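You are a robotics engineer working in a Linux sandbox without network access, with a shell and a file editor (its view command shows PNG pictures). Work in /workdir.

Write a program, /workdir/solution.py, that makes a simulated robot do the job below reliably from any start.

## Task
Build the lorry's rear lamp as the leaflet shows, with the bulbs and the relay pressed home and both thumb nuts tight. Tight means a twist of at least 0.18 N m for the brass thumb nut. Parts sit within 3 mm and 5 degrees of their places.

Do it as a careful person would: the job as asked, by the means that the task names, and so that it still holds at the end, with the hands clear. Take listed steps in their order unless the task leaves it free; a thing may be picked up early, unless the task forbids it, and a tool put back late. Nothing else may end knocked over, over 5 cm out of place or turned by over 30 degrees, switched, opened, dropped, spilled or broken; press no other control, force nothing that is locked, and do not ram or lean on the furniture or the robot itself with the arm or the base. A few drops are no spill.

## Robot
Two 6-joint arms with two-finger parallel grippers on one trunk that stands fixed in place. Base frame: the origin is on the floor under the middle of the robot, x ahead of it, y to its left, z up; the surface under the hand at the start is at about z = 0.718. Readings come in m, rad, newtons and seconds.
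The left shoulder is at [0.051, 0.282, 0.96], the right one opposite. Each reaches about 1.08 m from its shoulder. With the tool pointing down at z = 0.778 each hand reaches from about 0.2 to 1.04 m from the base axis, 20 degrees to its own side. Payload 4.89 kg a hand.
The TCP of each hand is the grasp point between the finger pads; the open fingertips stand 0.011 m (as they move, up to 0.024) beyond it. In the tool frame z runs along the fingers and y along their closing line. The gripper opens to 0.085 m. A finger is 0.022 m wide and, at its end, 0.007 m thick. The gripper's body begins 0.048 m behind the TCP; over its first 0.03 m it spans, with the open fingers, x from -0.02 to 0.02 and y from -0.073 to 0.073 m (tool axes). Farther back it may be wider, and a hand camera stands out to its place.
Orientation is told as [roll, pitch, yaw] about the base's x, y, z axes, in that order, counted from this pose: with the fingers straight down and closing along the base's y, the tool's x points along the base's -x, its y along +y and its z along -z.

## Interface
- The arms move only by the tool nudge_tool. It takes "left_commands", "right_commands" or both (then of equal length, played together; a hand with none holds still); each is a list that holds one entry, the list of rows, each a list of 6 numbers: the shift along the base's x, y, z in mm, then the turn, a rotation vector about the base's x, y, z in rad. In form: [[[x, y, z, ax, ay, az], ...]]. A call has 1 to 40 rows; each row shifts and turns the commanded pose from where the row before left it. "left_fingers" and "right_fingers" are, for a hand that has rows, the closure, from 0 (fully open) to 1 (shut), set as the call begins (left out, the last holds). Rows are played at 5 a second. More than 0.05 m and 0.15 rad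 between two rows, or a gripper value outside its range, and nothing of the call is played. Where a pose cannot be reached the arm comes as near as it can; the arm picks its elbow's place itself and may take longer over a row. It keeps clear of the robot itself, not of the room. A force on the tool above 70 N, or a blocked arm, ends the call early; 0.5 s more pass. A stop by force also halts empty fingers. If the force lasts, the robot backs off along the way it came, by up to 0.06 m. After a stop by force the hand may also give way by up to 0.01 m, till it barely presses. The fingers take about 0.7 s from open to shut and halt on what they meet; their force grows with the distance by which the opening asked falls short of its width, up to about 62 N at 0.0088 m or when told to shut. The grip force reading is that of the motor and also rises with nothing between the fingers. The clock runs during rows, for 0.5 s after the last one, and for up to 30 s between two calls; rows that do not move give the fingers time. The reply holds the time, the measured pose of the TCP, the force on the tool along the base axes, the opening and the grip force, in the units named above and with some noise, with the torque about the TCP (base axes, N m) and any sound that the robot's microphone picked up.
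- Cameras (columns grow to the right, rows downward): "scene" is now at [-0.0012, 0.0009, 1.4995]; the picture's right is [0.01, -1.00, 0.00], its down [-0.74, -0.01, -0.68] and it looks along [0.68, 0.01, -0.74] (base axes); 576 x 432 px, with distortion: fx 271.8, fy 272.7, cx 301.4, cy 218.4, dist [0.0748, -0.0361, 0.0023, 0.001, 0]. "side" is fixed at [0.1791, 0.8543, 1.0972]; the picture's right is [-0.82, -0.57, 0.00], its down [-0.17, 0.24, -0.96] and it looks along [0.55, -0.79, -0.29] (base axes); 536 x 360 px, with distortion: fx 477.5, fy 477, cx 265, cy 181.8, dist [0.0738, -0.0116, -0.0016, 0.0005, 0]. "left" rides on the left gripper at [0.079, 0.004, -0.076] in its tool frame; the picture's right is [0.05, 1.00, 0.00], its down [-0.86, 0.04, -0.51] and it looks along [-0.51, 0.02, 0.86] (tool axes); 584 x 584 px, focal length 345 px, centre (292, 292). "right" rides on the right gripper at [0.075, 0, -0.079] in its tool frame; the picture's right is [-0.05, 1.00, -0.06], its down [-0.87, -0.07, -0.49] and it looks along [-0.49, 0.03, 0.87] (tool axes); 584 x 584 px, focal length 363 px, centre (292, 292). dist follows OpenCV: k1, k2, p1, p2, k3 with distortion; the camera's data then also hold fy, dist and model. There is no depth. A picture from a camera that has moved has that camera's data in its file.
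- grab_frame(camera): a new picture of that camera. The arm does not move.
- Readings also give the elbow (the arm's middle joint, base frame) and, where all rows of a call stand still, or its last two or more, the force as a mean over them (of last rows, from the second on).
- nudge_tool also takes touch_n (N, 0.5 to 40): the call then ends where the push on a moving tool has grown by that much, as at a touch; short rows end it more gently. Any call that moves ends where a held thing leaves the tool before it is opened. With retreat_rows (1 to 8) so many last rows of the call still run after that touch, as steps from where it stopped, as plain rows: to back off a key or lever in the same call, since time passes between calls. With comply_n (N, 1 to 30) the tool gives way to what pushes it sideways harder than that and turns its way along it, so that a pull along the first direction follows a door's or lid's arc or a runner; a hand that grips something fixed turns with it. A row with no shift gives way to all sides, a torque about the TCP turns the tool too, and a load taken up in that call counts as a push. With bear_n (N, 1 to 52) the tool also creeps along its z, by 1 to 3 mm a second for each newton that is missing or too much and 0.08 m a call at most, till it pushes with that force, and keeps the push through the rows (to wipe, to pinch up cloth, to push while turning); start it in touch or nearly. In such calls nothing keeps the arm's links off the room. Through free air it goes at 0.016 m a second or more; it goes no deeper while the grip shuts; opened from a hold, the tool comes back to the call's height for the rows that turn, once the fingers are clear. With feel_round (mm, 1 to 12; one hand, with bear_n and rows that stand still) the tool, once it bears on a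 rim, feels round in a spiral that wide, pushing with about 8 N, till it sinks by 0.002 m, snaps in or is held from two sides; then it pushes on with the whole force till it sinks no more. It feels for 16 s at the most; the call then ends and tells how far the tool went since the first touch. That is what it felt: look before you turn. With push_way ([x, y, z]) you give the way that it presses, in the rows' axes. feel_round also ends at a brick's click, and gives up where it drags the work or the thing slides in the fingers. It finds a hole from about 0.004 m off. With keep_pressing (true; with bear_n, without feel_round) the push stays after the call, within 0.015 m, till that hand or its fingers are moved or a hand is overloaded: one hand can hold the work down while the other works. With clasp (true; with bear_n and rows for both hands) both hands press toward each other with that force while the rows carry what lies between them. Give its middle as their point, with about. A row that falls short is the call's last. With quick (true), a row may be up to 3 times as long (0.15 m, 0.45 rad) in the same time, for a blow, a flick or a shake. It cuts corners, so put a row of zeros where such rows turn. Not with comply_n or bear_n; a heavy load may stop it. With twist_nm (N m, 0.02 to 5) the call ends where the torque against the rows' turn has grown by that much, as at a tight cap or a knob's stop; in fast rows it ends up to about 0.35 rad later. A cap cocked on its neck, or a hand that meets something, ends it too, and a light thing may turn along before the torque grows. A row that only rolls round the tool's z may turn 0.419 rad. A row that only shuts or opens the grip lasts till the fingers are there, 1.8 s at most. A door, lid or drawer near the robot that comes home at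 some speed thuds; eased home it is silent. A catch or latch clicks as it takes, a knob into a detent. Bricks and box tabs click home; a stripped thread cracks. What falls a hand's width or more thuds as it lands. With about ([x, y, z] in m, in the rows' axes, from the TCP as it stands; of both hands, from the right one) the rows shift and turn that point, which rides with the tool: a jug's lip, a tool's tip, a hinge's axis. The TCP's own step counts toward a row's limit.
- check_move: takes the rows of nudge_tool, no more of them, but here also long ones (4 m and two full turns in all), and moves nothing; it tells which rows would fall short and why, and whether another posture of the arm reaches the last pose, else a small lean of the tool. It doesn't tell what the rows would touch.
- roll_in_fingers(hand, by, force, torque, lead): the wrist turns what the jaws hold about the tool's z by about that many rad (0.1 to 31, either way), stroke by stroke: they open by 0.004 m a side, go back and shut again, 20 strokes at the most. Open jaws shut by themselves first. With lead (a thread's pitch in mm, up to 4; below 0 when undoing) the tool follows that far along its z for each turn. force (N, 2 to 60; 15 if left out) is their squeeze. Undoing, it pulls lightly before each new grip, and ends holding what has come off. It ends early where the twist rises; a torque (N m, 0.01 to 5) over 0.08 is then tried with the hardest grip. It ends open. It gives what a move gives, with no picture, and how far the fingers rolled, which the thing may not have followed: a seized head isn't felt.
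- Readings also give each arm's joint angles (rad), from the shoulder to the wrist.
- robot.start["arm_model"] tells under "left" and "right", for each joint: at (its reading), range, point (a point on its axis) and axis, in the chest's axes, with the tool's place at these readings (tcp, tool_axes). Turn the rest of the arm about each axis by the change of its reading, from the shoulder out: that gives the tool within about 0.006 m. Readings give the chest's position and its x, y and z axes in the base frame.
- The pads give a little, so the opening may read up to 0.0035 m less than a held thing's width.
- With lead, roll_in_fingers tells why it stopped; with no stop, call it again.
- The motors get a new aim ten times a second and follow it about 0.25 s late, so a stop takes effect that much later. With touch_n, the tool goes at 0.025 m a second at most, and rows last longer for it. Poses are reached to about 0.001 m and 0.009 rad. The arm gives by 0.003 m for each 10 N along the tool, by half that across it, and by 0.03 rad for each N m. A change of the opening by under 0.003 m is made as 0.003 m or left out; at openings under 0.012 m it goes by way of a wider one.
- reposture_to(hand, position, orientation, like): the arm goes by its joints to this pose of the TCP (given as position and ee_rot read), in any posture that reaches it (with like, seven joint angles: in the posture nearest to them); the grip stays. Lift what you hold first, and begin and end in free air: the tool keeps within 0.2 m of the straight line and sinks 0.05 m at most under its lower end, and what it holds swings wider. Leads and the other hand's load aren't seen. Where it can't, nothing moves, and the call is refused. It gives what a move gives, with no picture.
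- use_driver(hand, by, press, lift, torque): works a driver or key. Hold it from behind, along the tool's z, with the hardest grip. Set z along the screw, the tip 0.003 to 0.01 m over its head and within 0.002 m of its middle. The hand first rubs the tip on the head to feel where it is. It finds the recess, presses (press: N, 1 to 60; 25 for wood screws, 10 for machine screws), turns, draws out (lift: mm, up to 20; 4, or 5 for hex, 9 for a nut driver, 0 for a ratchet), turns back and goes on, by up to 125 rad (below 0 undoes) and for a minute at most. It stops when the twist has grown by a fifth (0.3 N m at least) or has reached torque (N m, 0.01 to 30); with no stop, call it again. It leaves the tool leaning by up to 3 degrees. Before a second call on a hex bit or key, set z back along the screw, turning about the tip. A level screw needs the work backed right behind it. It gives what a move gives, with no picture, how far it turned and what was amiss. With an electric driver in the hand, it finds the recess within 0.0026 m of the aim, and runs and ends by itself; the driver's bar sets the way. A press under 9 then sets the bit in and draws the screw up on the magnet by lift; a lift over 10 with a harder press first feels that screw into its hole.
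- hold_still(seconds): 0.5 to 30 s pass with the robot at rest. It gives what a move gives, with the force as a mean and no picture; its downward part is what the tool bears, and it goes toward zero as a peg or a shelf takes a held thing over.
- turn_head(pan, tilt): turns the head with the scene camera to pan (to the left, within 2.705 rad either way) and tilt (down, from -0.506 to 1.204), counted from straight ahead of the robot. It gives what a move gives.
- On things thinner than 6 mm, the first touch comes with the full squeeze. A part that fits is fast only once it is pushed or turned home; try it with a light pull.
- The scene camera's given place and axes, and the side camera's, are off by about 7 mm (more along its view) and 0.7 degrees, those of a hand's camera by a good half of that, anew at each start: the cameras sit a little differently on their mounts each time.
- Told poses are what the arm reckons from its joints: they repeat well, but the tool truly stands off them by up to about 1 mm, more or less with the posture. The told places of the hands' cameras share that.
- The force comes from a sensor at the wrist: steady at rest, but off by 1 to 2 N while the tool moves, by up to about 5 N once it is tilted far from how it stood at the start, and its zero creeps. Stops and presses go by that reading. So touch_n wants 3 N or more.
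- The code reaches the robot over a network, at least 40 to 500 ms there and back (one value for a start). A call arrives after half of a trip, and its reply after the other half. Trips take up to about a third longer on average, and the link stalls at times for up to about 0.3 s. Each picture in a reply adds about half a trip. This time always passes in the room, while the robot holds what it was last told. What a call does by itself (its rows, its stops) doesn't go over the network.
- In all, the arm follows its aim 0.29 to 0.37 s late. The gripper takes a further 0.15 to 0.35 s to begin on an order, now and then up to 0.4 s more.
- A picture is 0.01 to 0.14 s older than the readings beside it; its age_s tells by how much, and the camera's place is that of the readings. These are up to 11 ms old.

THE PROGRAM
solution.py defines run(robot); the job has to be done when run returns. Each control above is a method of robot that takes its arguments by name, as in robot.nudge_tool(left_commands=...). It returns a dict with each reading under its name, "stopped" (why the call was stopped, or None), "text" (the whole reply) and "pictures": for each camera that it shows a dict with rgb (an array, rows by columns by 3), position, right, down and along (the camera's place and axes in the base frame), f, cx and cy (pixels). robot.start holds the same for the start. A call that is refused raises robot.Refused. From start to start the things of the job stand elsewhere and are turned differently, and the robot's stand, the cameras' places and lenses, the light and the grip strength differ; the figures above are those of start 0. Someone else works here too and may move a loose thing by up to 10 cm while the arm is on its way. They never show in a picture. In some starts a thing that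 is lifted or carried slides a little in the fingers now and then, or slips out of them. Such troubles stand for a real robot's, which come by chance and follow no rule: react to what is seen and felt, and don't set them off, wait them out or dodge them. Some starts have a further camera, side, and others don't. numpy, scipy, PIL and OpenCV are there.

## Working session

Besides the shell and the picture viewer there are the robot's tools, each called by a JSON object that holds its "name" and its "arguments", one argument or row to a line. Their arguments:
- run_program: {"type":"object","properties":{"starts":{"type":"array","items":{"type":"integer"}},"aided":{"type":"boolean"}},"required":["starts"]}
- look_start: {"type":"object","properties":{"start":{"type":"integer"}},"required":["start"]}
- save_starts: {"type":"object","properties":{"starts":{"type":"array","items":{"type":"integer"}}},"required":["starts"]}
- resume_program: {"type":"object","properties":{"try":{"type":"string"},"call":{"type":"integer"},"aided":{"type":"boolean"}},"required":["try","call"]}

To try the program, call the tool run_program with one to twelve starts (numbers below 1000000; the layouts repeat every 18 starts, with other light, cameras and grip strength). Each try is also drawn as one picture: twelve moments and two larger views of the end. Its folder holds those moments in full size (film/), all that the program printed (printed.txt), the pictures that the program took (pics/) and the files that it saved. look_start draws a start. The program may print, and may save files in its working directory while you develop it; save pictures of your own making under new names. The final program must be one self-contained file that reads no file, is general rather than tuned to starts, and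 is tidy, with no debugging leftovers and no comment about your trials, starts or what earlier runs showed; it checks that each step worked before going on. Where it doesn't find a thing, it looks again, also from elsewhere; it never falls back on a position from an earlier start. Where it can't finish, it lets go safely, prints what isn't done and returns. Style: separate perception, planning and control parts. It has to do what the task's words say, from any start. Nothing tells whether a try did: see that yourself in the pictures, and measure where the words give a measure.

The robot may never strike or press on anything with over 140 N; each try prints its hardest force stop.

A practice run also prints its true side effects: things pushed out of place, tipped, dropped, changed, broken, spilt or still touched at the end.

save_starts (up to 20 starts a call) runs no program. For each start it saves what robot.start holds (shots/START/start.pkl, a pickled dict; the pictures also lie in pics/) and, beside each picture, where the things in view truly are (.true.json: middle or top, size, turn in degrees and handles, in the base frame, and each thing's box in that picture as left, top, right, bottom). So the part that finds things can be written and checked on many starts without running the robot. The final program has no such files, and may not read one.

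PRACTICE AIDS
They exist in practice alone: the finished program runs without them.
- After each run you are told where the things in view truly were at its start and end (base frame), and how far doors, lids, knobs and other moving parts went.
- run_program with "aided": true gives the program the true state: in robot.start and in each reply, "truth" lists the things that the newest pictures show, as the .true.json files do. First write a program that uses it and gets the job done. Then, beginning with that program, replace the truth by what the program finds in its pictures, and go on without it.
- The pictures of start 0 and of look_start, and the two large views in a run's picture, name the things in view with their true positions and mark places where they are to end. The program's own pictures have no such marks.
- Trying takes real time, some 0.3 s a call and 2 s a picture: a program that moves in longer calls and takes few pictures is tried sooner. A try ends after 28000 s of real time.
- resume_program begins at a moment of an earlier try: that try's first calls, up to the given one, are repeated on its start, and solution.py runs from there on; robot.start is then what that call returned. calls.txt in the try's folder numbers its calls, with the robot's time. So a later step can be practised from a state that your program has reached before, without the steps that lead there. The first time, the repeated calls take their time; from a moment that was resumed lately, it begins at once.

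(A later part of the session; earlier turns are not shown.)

```bash
cd /workdir && ls runs/030_start216/pics | tail -70 | grep png | tr '\n' ' '; echo; awk '$2>640' runs/030_start216/calls.txt | awk '{printf "%s:%s%s ", $1,$2,($4=="grab_frame"?"G":"")}'; echo; echo; ls runs/030_start213/pics | grep png | sed -n '85,140p' | tr '\n' ' '; echo; awk '$2>600 && $2<1250' runs/030_start213/calls.txt | awk '{printf "%s:%s%s ", $1,$2,($4=="grab_frame"?"G":"")}'
```

```text
416_right.png 430_right.png 432_right.png 434_right.png 436_right.png 438_right.png 453_right.png 455_right.png 457_right.png 459_right.png 463_left.png 487_left.png 489_left.png 491_left.png 494_left.png 499_left.png 524_left.png 527_left.png 529_left.png 531_left.png 536_left.png 561_left.png 563_left.png 565_left.png 567_left.png 574_right.png 594_right.png 596_right.png 598_right.png 600_right.png 604_left.png 618_left.png 620_left.png 623_left.png 625_left.png 
394:642.8 395:642.9G 396:645.8 397:648.0 398:648.8 399:652.9 400:654.0 401:655.0 402:656.0 403:657.1 404:661.4 405:662.3 406:663.7 407:664.5 408:666.4 409:666.5G 410:668.9 411:669.0G 412:671.1 413:671.2G 414:673.9 415:674.0G 416:685.1 417:690.0 418:690.0G 419:692.1 420:693.8 421:694.8 422:697.2 423:698.1 424:701.3 425:702.4 426:703.4 427:704.5 428:705.3 429:714.0 430:722.6 431:731.0 432:732.9 433:741.5 434:750.2 435:758.6 436:759.9 437:760.7 438:762.1 439:763.0 440:764.4 441:764.5G 442:767.2 443:767.2G 444:769.2 445:769.3G 446:772.0 447:772.0G 448:780.5 449:781.6 450:782.6 451:783.7 452:783.7G 453:786.4 454:787.4 455:788.5 456:789.9 457:790.8 458:791.8 459:792.6 460:795.5 461:797.0 462:798.0 463:798.8 464:807.5 465:816.1 466:824.6 467:826.4 468:835.0 469:843.7 470:850.0 471:851.8 472:852.6 473:854.5 474:855.3 475:856.8 476:856.8G 477:859.3 478:859.4G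 479:862.0 480:862.0G 481:864.9 482:865.0G 483:874.9 484:875.9 485:877.0 486:878.0 487:878.0G 488:880.5 489:882.2 490:883.0 491:884.0 492:884.9 493:887.8 494:889.2 495:890.3 496:891.3 497:892.4 498:893.4 499:894.2 500:902.9 501:911.5 502:920.0 503:921.8 504:930.4 505:938.1 506:939.5 507:940.4 508:941.8 509:942.6 510:944.1 511:944.1G 512:947.0 513:947.1G 514:949.5 515:949.5G 516:952.2 517:952.3G 518:962.2 519:967.5 520:968.5 521:969.5 522:970.6 523:970.6G 524:973.3 525:974.8 526:975.6 527:977.2 528:978.0 529:981.1 530:982.5 531:983.6 532:984.4 533:993.1 534:1001.7 535:1010.1 536:1012.0 537:1014.6 538:1015.4 539:1016.9 540:1017.8 541:1019.2 542:1019.3G 543:1021.8 544:1021.8G 545:1023.8 546:1023.9G 547:1026.6 548:1026.6G 549:1037.3 550:1041.8 551:1042.8 552:1042.9G 553:1045.2 554:1046.2 555:1047.3 556:1048.3 557:1049.9 558:1050.8 559:1052.4 560:1053.2 561:1056.7 562:1059.9 563:1061.3 564:1062.2 565:1063.8 566:1063.9G 567:1067.0 568:1067.0G 569:1068.5 570:1068.6G 571:1070.2 572:1070.2G 573:1072.5 574:1076.0 

333_right.png 335_right.png 352_right.png 355_right.png 357_right.png 359_right.png 364_right.png 377_right.png 379_right.png 381_right.png 383_right.png 387_right.png 403_right.png 405_right.png 407_right.png 410_right.png 412_right.png 438_right.png 440_right.png 442_right.png 445_right.png 469_right.png 471_right.png 474_right.png 476_right.png 478_right.png 480_right.png 483_right.png 485_right.png 489_right.png 514_right.png 517_right.png 519_right.png 521_right.png 524_right.png 548_right.png 550_right.png 552_right.png 555_right.png 558_right.png 582_right.png 584_right.png 586_right.png 588_right.png 590_right.png 592_right.png 596_right.png 610_right.png 612_right.png 633_right.png 635_right.png 637_right.png 639_right.png 642_right.png 656_right.png 658_right.png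 
364:600.1G 365:602.4 366:602.6G 367:605.3 368:605.4G 369:615.0 370:615.1G 371:617.2 372:618.3 373:619.4 374:620.5 375:622.0 376:622.9 377:624.4 378:625.2 379:628.6 380:629.6 381:630.5 382:639.2 383:647.9 384:656.4 385:657.5 386:658.9 387:660.6 388:663.7 389:667.1 390:668.7 391:669.6 392:671.1 393:673.8 394:673.8G 395:675.6 396:675.7G 397:678.2 398:678.4G 399:688.3 400:689.3 401:689.4G 402:691.8 403:692.9 404:695.0 405:695.8 406:697.3 407:698.2 408:701.5 409:702.6 410:703.7 411:704.6 412:713.3 413:722.0 414:730.5 415:731.7 416:732.9 417:734.6 418:737.7 419:738.9 420:740.5 421:741.4 422:742.9 423:745.6 424:745.7G 425:748.3 426:748.3G 427:751.1 428:751.1G 429:758.2 430:758.3G 431:761.0 432:761.1G 433:763.5 434:763.5G 435:796.0 436:796.1G 437:798.9 438:798.9G 439:807.9 440:809.0 441:810.0 442:810.1G 443:813.9 444:815.0 445:816.0 446:817.1 447:819.2 448:820.1 449:821.6 450:822.5 451:825.8 452:826.9 453:827.8 454:836.5 455:845.1 456:853.6 457:855.7 458:864.4 459:873.1 460:881.6 461:883.2 462:884.1 463:885.6 464:886.5 465:888.0 466:888.0G 467:890.6 468:890.6G 469:893.1 470:893.1G 471:895.9 472:895.9G 473:904.6 474:905.7 475:905.8G 476:908.5 477:909.6 478:911.1 479:912.0 480:913.2 481:914.1 482:917.2 483:918.7 484:919.8 485:920.7 486:929.4 487:938.1 488:946.6 489:948.6 490:957.3 491:966.0 492:974.5 493:975.9 494:976.8 495:978.5 496:979.3 497:980.8 498:980.9G 499:983.4 500:983.5G 501:985.5 502:985.6G 503:988.1 504:988.2G 505:997.8 506:998.9 507:998.9G 508:1001.7 509:1003.4 510:1004.2 511:1005.7 512:1006.6 513:1009.7 514:1011.2 515:1012.3 516:1013.4 517:1014.2 518:1022.9 519:1031.6 520:1040.1 521:1042.2 522:1050.9 523:1059.6 524:1068.1 525:1070.6 526:1071.5 527:1073.4 528:1074.3 529:1075.8 530:1075.8G 531:1078.8 532:1078.8G 533:1081.5 534:1081.6G 535:1084.3 536:1084.4G 537:1093.3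 538:1093.4G 539:1095.9 540:1096.0G 541:1101.5 542:1102.6 543:1102.7G 544:1104.6 545:1105.7 546:1106.8 547:1107.9 548:1109.6 549:1110.5 550:1115.9 551:1117.0 552:1119.3 553:1120.2 554:1121.7 555:1122.6 556:1124.1 557:1124.1G 558:1127.0 559:1127.1G 560:1130.0 561:1131.3 562:1133.6 563:1201.0 564:1201.9 565:1203.0 566:1204.1 567:1205.2 
```

```bash
cd /workdir && cat > dev/mont.py <<'E'
import sys,glob,os,cv2,numpy as np
run,lo,hi=sys.argv[1],int(sys.argv[2]),int(sys.argv[3]); W=int(sys.argv[4]) if len(sys.argv)>4 else 330; C=int(sys.argv[5]) if len(sys.argv)>5 else 5
fs=[f for f in sorted(glob.glob(f'runs/{run}/pics/*.png')) if lo<=int(os.path.basename(f).split('_')[0])<=hi]
ims=[]
for f in fs:
    im=cv2.resize(cv2.imread(f),(W,W),interpolation=cv2.INTER_AREA); cv2.putText(im,os.path.basename(f)[:-4],(3,14),0,0.5,(0,255,255),1); ims.append(im)
while len(ims)%C: ims.append(np.zeros_like(ims[0]))
cv2.imwrite('/tmp/m.png',np.vstack([np.hstack(ims[i:i+C]) for i in range(0,len(ims),C)]))
E
python3 dev/mont.py 030_start216 463 625 && cp /tmp/m.png /tmp/m216.png && python3 dev/mont.py 030_start213 412 588 300 6 && cp /tmp/m.png /tmp/m213.png
```

```text
(no output)
```

View /tmp/m216.png

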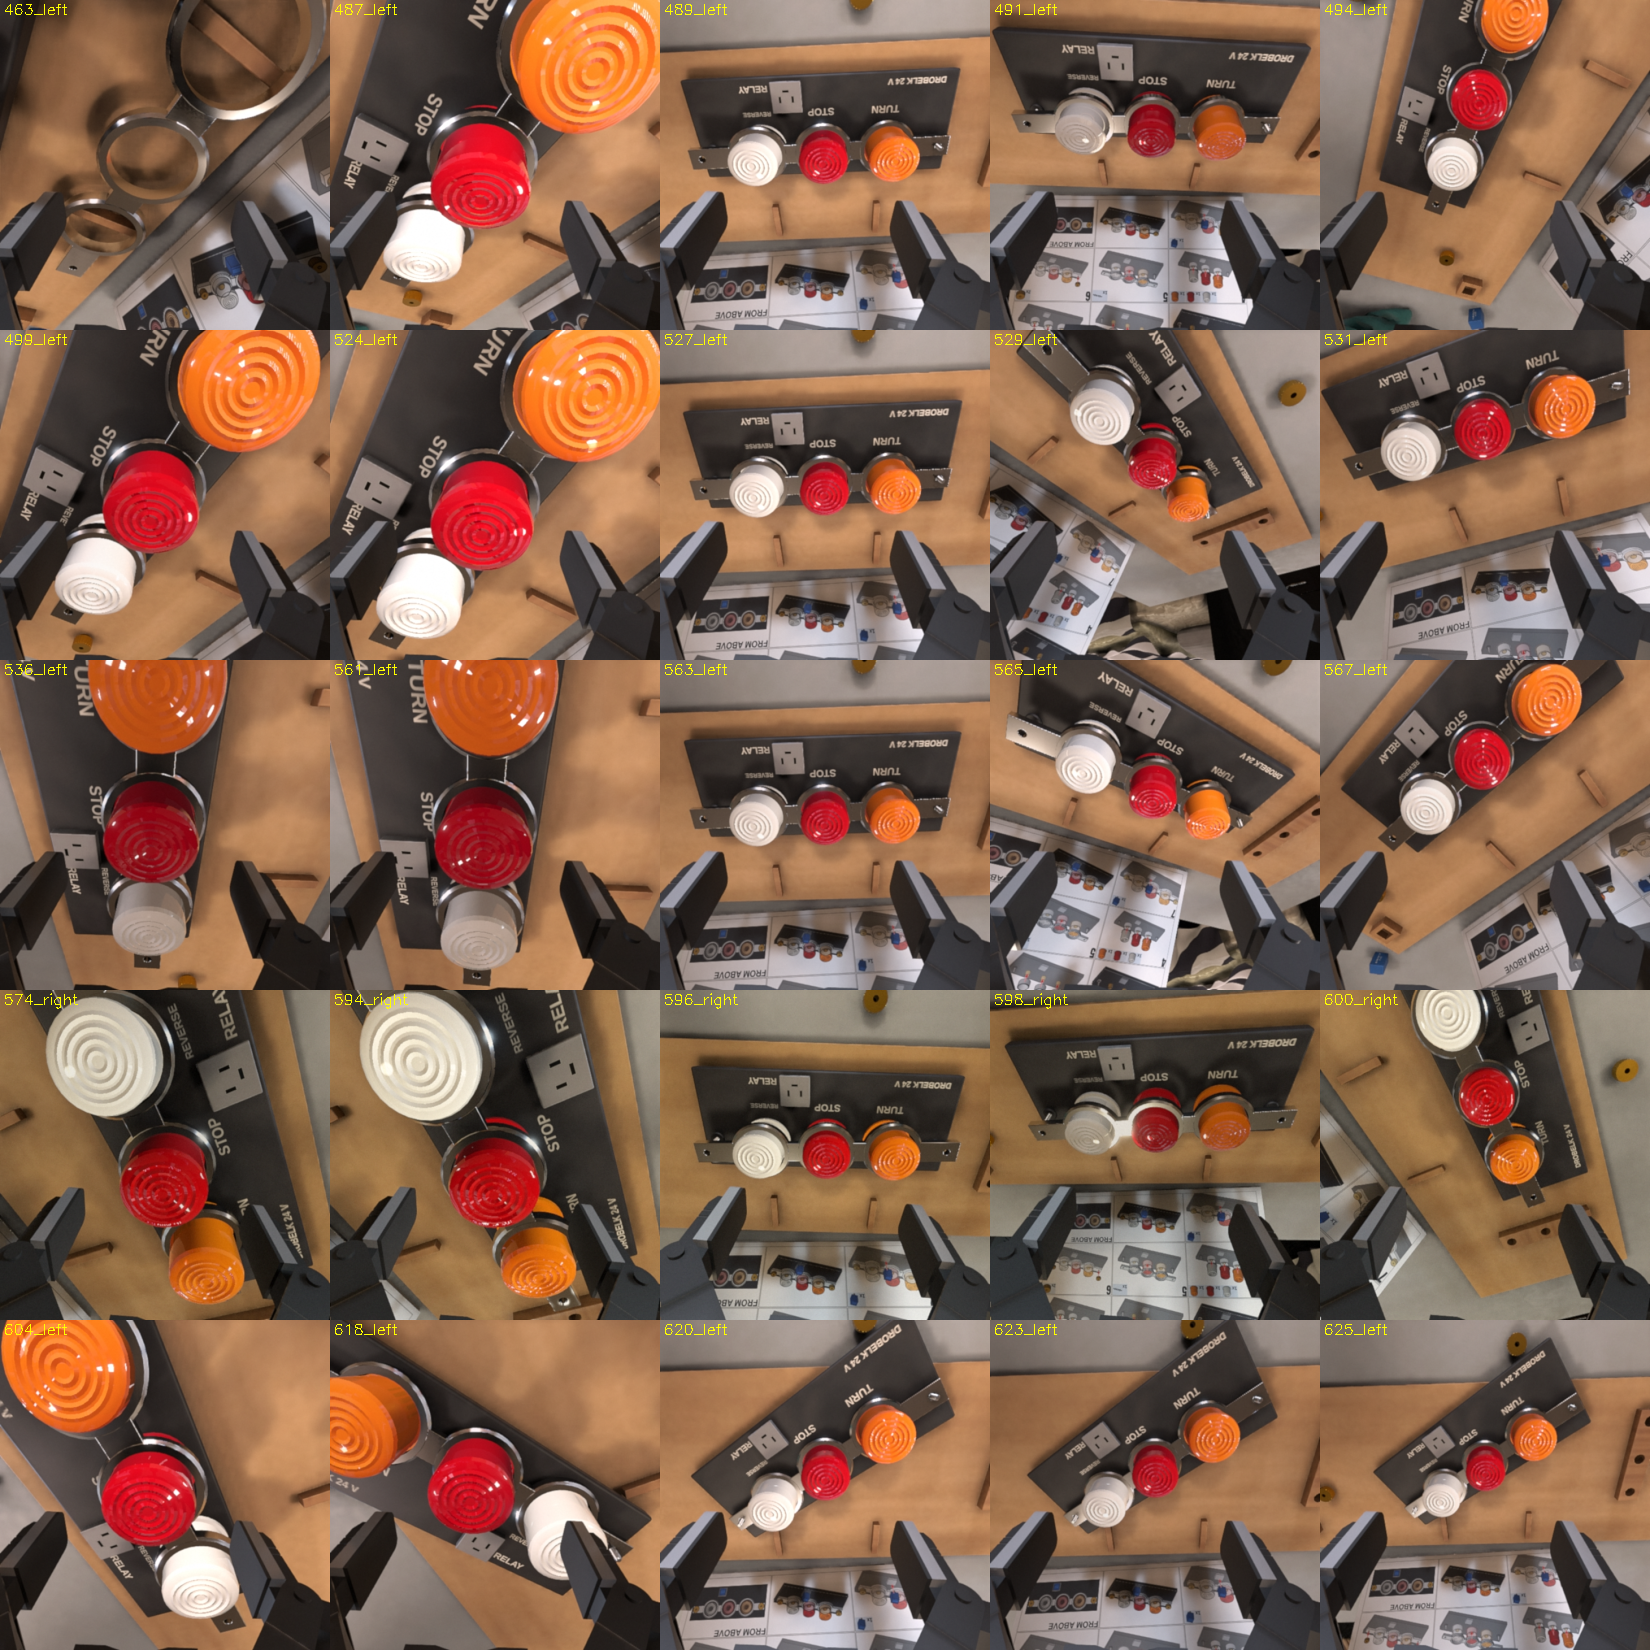

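View /tmp/m213.png

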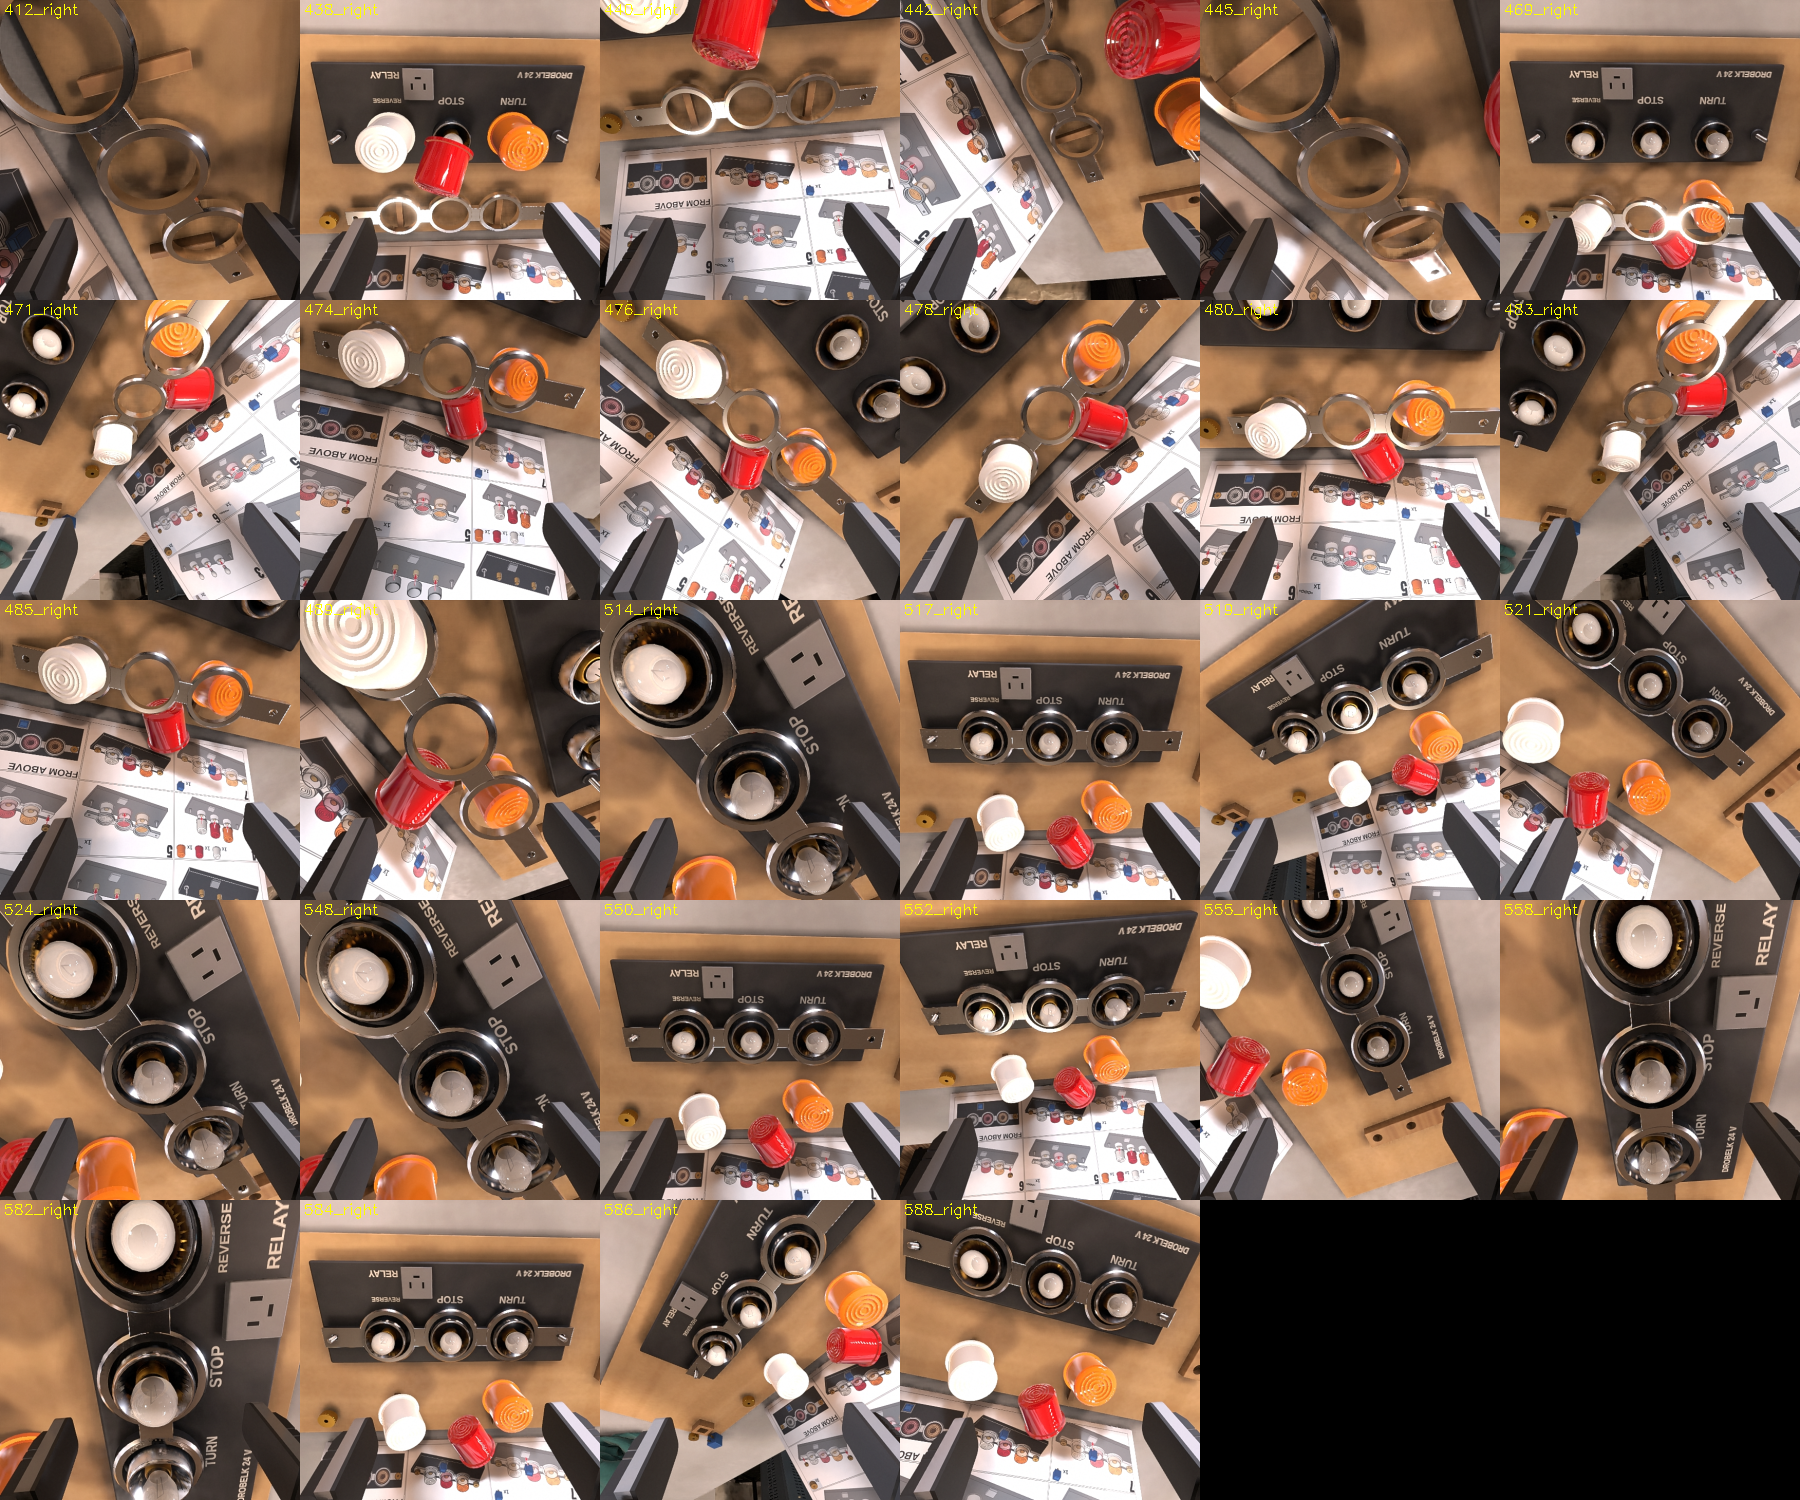

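```bash
cd /workdir; ls runs | awk -F_ '{print $1}' | uniq -c | tr '\n' ' '; for r in runs/028_* runs/029_*; do echo -n "$r: "; awk '/==== STEP bezel/{f=1} /==== STEP thumb/{f=0} f' $r/log.txt | grep -E '^(LOWER|PLAN|!!)' | cut -c1-60 | tr '\n' '|'; echo; done
```

```text
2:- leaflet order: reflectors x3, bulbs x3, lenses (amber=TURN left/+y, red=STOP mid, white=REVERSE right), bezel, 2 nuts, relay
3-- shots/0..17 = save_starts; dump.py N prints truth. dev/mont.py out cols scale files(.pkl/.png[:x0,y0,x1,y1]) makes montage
--
      1 002       1 003       4 004       1 005       1 006       1 007       1 008       6 010      12 011       6 012      12 013       1 014      12 015      12 016      12 017       1 018      12 019       2 020       1 021       1 022       1 023       1 024       1 025       1 026       1 027      10 028       4 029      12 030 runs/028_start104: PLAN bezel L c1.6 tilt20/20 w70 op85/85 seat|LOWER #406 [-0.6  2.3  1.3]|
runs/028_start200: PLAN bezel R c1.8 tilt20/20 w71 op85/85 seat|LOWER #430 [-1.1  1.4 12.5]|PLAN bezel R c1.3 tilt5/0 w71 op85/85 seat|LOWER #465 [-0.2  1.6 10.1]|
runs/028_start205: PLAN bezel R c1.2 tilt0/0 w71 op85/85 seat|LOWER #407 [-0.5  1.2  6.2]|
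runs/028_start56: PLAN bezel R c1.7 tilt20/20 w72 op85/85 seat|LOWER #395 [-0.4  1.  36.7]|
runs/028_start59: PLAN bezel R c2.0 tilt20/20 w71 op85/85 seat|LOWER #418 [-0.7  1.4  5.3]|
runs/028_start61: PLAN bezel R c1.1 tilt0/0 w71 op85/85 seat|LOWER #447 [-0.2 -0.2 45.3]|!! set_down Mishap it would not go in #448|PLAN bezel L c1.1 tilt10/10 w71 op85/85 seat|LOWER #482 [-1.   1.9 15.2]|PLAN bezel L c1.2 tilt4/0 w71 op85/85 seat|LOWER #516 [-0.4  0.8 34.5]|
runs/028_start62: PLAN bezel R c1.0 tilt0/0 w68 op84/84 seat|LOWER #422 [-0.8  0.6 40.6]|
runs/028_start70: PLAN bezel R c1.8 tilt20/20 w70 op85/85 seat|LOWER #395 [-0.6  1.7  0.8]|
runs/028_start87: PLAN bezel R c1.3 tilt10/10 w71 op85/85 seat|LOWER #386 [-0.4  1.  39.5]|
runs/028_start96: PLAN bezel L c1.0 tilt0/0 w68 op84/84 seat|LOWER #395 [-0.7  1.2  6.6]|
runs/029_start200: PLAN bezel R c1.7 tilt20/20 w71 op85/85 seat|LOWER #430 [-1.2  1.2 14.7]|PLAN bezel R c1.3 tilt4/0 w71 op85/85 seat|LOWER #468 [-0.3  1.1  7.4]|
runs/029_start205: PLAN bezel R c1.1 tilt0/0 w71 op85/85 seat|LOWER #395 [-0.6  2.   1. ]|
runs/029_start61: PLAN bezel R c1.1 tilt0/0 w71 op85/85 seat|LOWER #401 [-0.3  0.6 37.9]|
runs/029_start70: PLAN bezel R c1.8 tilt20/20 w70 op85/85 seat|LOWER #413 [-1.   1.7  1.1]|
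```

```bash
cd /workdir && cat dev/lib.py; ls dev
```

```text
import glob,pickle,sys,os
for _f in sorted(glob.glob('/workdir/src/[a-y]_*.py')): exec(compile(open(_f).read(),_f,'exec'))
np.set_printoptions(precision=2,suppress=True,linewidth=200)
R0=np.diag([-1.,1.,-1.])
CAL=pickle.load(open('/workdir/dev/cal.pkl','rb'))
def mount(e): return Pose(e[:3]*1e-3,turn(e[3:6]*1e-3))
def load(f,h,m=Pose()):
    d=pickle.load(open(f,'rb')); l=d['last']
    v=View(d['pic'],m,Pose(l[h+'_position'],Rotation.from_euler('xyz',l[h+'_ee_rot']).as_matrix()@R0),l[h+'_opening']); v.d=d
    return v
def draw(view,items,zoom=3,size=None,label='',mask=False):
    """crop round first item with outline dots"""
    lines=[Outline(s,p,view,5) for s,p in items]
    uv=np.vstack([l.uv for l in lines]+[view.project(items[0][1].p)[None]]); c=(uv.min(0)+uv.max(0))/2; r=np.ptp(uv,axis=0).max()/2*1.15+8
    W=size or int(2*r*zoom); z=W/(2*r)
    M=np.array([[z,0,W/2-c[0]*z],[0,z,W/2-c[1]*z]]); src=view.rgb[:,:,::-1].copy()
    if mask: src[...,2]=np.where(view.clear>0,src[...,2],np.minimum(src[...,2].astype(int)+50,255))
    im=cv2.warpAffine(src,M,(W,W),flags=cv2.INTER_CUBIC)
    for l in lines:
        for p,e in zip(l.uv,l.evidence(l.uv)):
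            q=(M@np.r_[p,1]*16).round().astype(int); cv2.circle(im,tuple(q),18,(0,255,0) if e>0.4 else (255,0,255),-1,cv2.LINE_AA,4)
    cv2.putText(im,label,(3,14),0,.5,(0,255,255),1,cv2.LINE_AA)
    return im
def sheet(ims,cols,out='/workdir/pics/m.png'):
    ims=list(ims); H=max(i.shape[0] for i in ims);W=max(i.shape[1] for i in ims)
    ims=[cv2.copyMakeBorder(i,0,H-i.shape[0],0,W-i.shape[1],cv2.BORDER_CONSTANT) for i in ims]
    while len(ims)%cols: ims.append(np.zeros_like(ims[0]))
    cv2.imwrite(out,np.vstack([np.hstack(ims[i:i+cols]) for i in range(0,len(ims),cols)]))
def calls(run):
    out=[]; f=open('/workdir/runs/%s/calls.pkl'%run,'rb')
    while True:
        try: out.append(pickle.load(f))
        except EOFError: return out
def unpic(p): return dict(p,rgb=cv2.imdecode(p['rgb'],1))
exec(open('/workdir/dev/cals.txt').read())
def cal(s,h):
    c=np.array(CALS[s,h]); return Pose(c[:3],turn(c[3:6])),Pose(c[6:9],turn(EZ*c[9])),Kit(c[10])
def views_of(run,mounts=None):
    s=int(run.split('start')[1]); rd={}; out={}
    for i,(n,kw,rep) in enumerate(calls(run)):
        if n!='grab_frame': rd.update(rep)
        elif kw['camera'] in ('left','right'):
            h=kw['camera']; m=mounts[h] if mounts else cal(s,h)[0]
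            v=View(unpic(rep['pictures'][h]),m,Pose(rd[h+'_position'],Rotation.from_euler('xyz',rd[h+'_ee_rot']).as_matrix()@R0),rd[h+'_opening']); v.truth=rep.get('truth'); v.side=h; v.n=i; out[i]=v
    return out
def crop(v,c,r,W=300):
    uv=v.project(np.array(c)); k=r*v.f[0]/v.depth(np.array(c)); z=W/2/k
    return cv2.warpAffine(v.rgb[:,:,::-1].copy(),np.array([[z,0,W/2-uv[0]*z],[0,z,W/2-uv[1]*z]]),(W,W),flags=cv2.INTER_CUBIC)
def dataset(run):
    L=open('/workdir/runs/%s/log.txt'%run).read().split('\n'); C={}
    for l in L:
        if l.startswith('CAL'): c=np.array(eval(l[l.index('['):l.index(']')+1])); C[l.split()[1]]=(Pose(c[:3],turn(c[3:6])),Pose(c[6:9],turn(EZ*c[9])),c[10])
    V=views_of(run,{h:c[0] for h,c in C.items()}); T={}
    for l in L:
        if l.startswith('VIEW'): w=l.split(); V[int(w[1])].tag=w[2:]
    for v in V.values():
        for t in v.truth:
            if any(k in t['name'] for k in ('reflector','bulb','lens','nut','relay','bezel','leaflet','housing')) and not any(norm(np.array(t['centre'])-u['centre'])<0.004 for u in T.values()): T[len(T)]=t
    return list(V.values()),C,list(T.values())
def ds(s):
    run=[os.path.basename(os.path.dirname(f)) for f in glob.glob('/workdir/runs/*_start%d/cal2.pkl'%s)][0]
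    V,_,T=dataset(run); C=pickle.load(open('/workdir/runs/%s/cal2.pkl'%run,'rb'))
    S=Pose((C['left'][2]+C['right'][2])/2,C['left'][3])
    for v in V:
        c=C[v.side]; v.told=v.told.shifted(S.p-c[2]); v.tool=v.tool.shifted(S.p-c[2]); v.eye=v.told@Pose(c[0],c[1]); v.mask_hand()
    return V,S,Kit((C['left'][4]+C['right'][4])/2),T
def closeups(V,t): return [v for v in V if v.tag[0]=='close' and norm(np.array(eval(v.tag[2]))-t['centre'])<0.004]
def keeps(run):
    out=[]; f=open('/workdir/runs/%s/keep.pkl'%run,'rb')
    while True:
        try: out.append(pickle.load(f))
        except EOFError: return out
MID={'bezel':5,'lens':28,'reflector':13,'relay':9.5,'thumb nut':7.5,'bulb':23.5}
class Run:
    def __init__(s,run):
        s.name=run; s.C=calls(run); s.K=keeps(run); s.s=[k for k in s.K if k[0]=='site'][0][2]; s.site=Site(Pose(*s.s['frame']),Kit(s.s['scale'])); s.kit=s.site.kit
        s.rd={}; rd={}
        for i,(n,kw,rep) in enumerate(s.C):
            if n!='grab_frame': rd=dict(rd,**rep)
            s.rd[i]=rd
    def kind(s,name): return getattr(s.kit,name.split()[-1])
    def view(s,i):
        n,kw,rep=s.C[i]; h=kw['camera']; rd=s.rd[i]; b=s.s['bias'][h]; p=unpic(rep['pictures'][h])
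        v=View(dict(p,position=p['position']+b),Pose(*s.s[h]),Pose(rd[h+'_position']+b,Rotation.from_euler('xyz',rd[h+'_ee_rot']).as_matrix()@R0),rd[h+'_opening']); v.truth=rep.get('truth'); v.side=h; v.n=i
        return v
    def before(s,i,k=1): return [s.view(j) for j in [j for j in range(i+1) if s.C[j][0]=='grab_frame'][-k:]]
def drawn(site,p): return site.frame.to_local(p)/site.kit.mm
base.py
bz1.py
cal.pkl
cal0.py
cals.txt
cl.sh
dr.sh
drops.py
e1.py
e2.py
e3.py
e30.py
e31.py
e32.py
e33.py
e34.py
e4.py
e5.py
e6.py
e7.py
ed.py
fake.py
fr.py
lay.py
lg.sh
lib.py
logger.py
m1.py
m2.py
m3.py
m4.py
mk.sh
mkcal.py
mkds.py
mont.py
offs.py
offs2.py
p3.py
pk.py
pl.py
probe.py
probe_base.py
q1.py
q2.py
r1.py
sh.py
sum.sh
t1.py
t10.py
t11.py
t12.py
t13.py
t2.py
t3.py
t4.py
t5.py
t6.py
t7.py
t8.py
t9.py
tr.py
trace.py
u1.py
u2.py
u3.py
u4.py
u5.py
u6.py
u7.py
u8.py
u9.py
v1.py
v10.py
v11.py
v12.py
v2.py
v3.py
v4.py
v5.py
v6.py
v7.py
v8.py
v9.py
w1.py
w2.py
w3.py
w4.py
w5.py
w6.py
x.py
```

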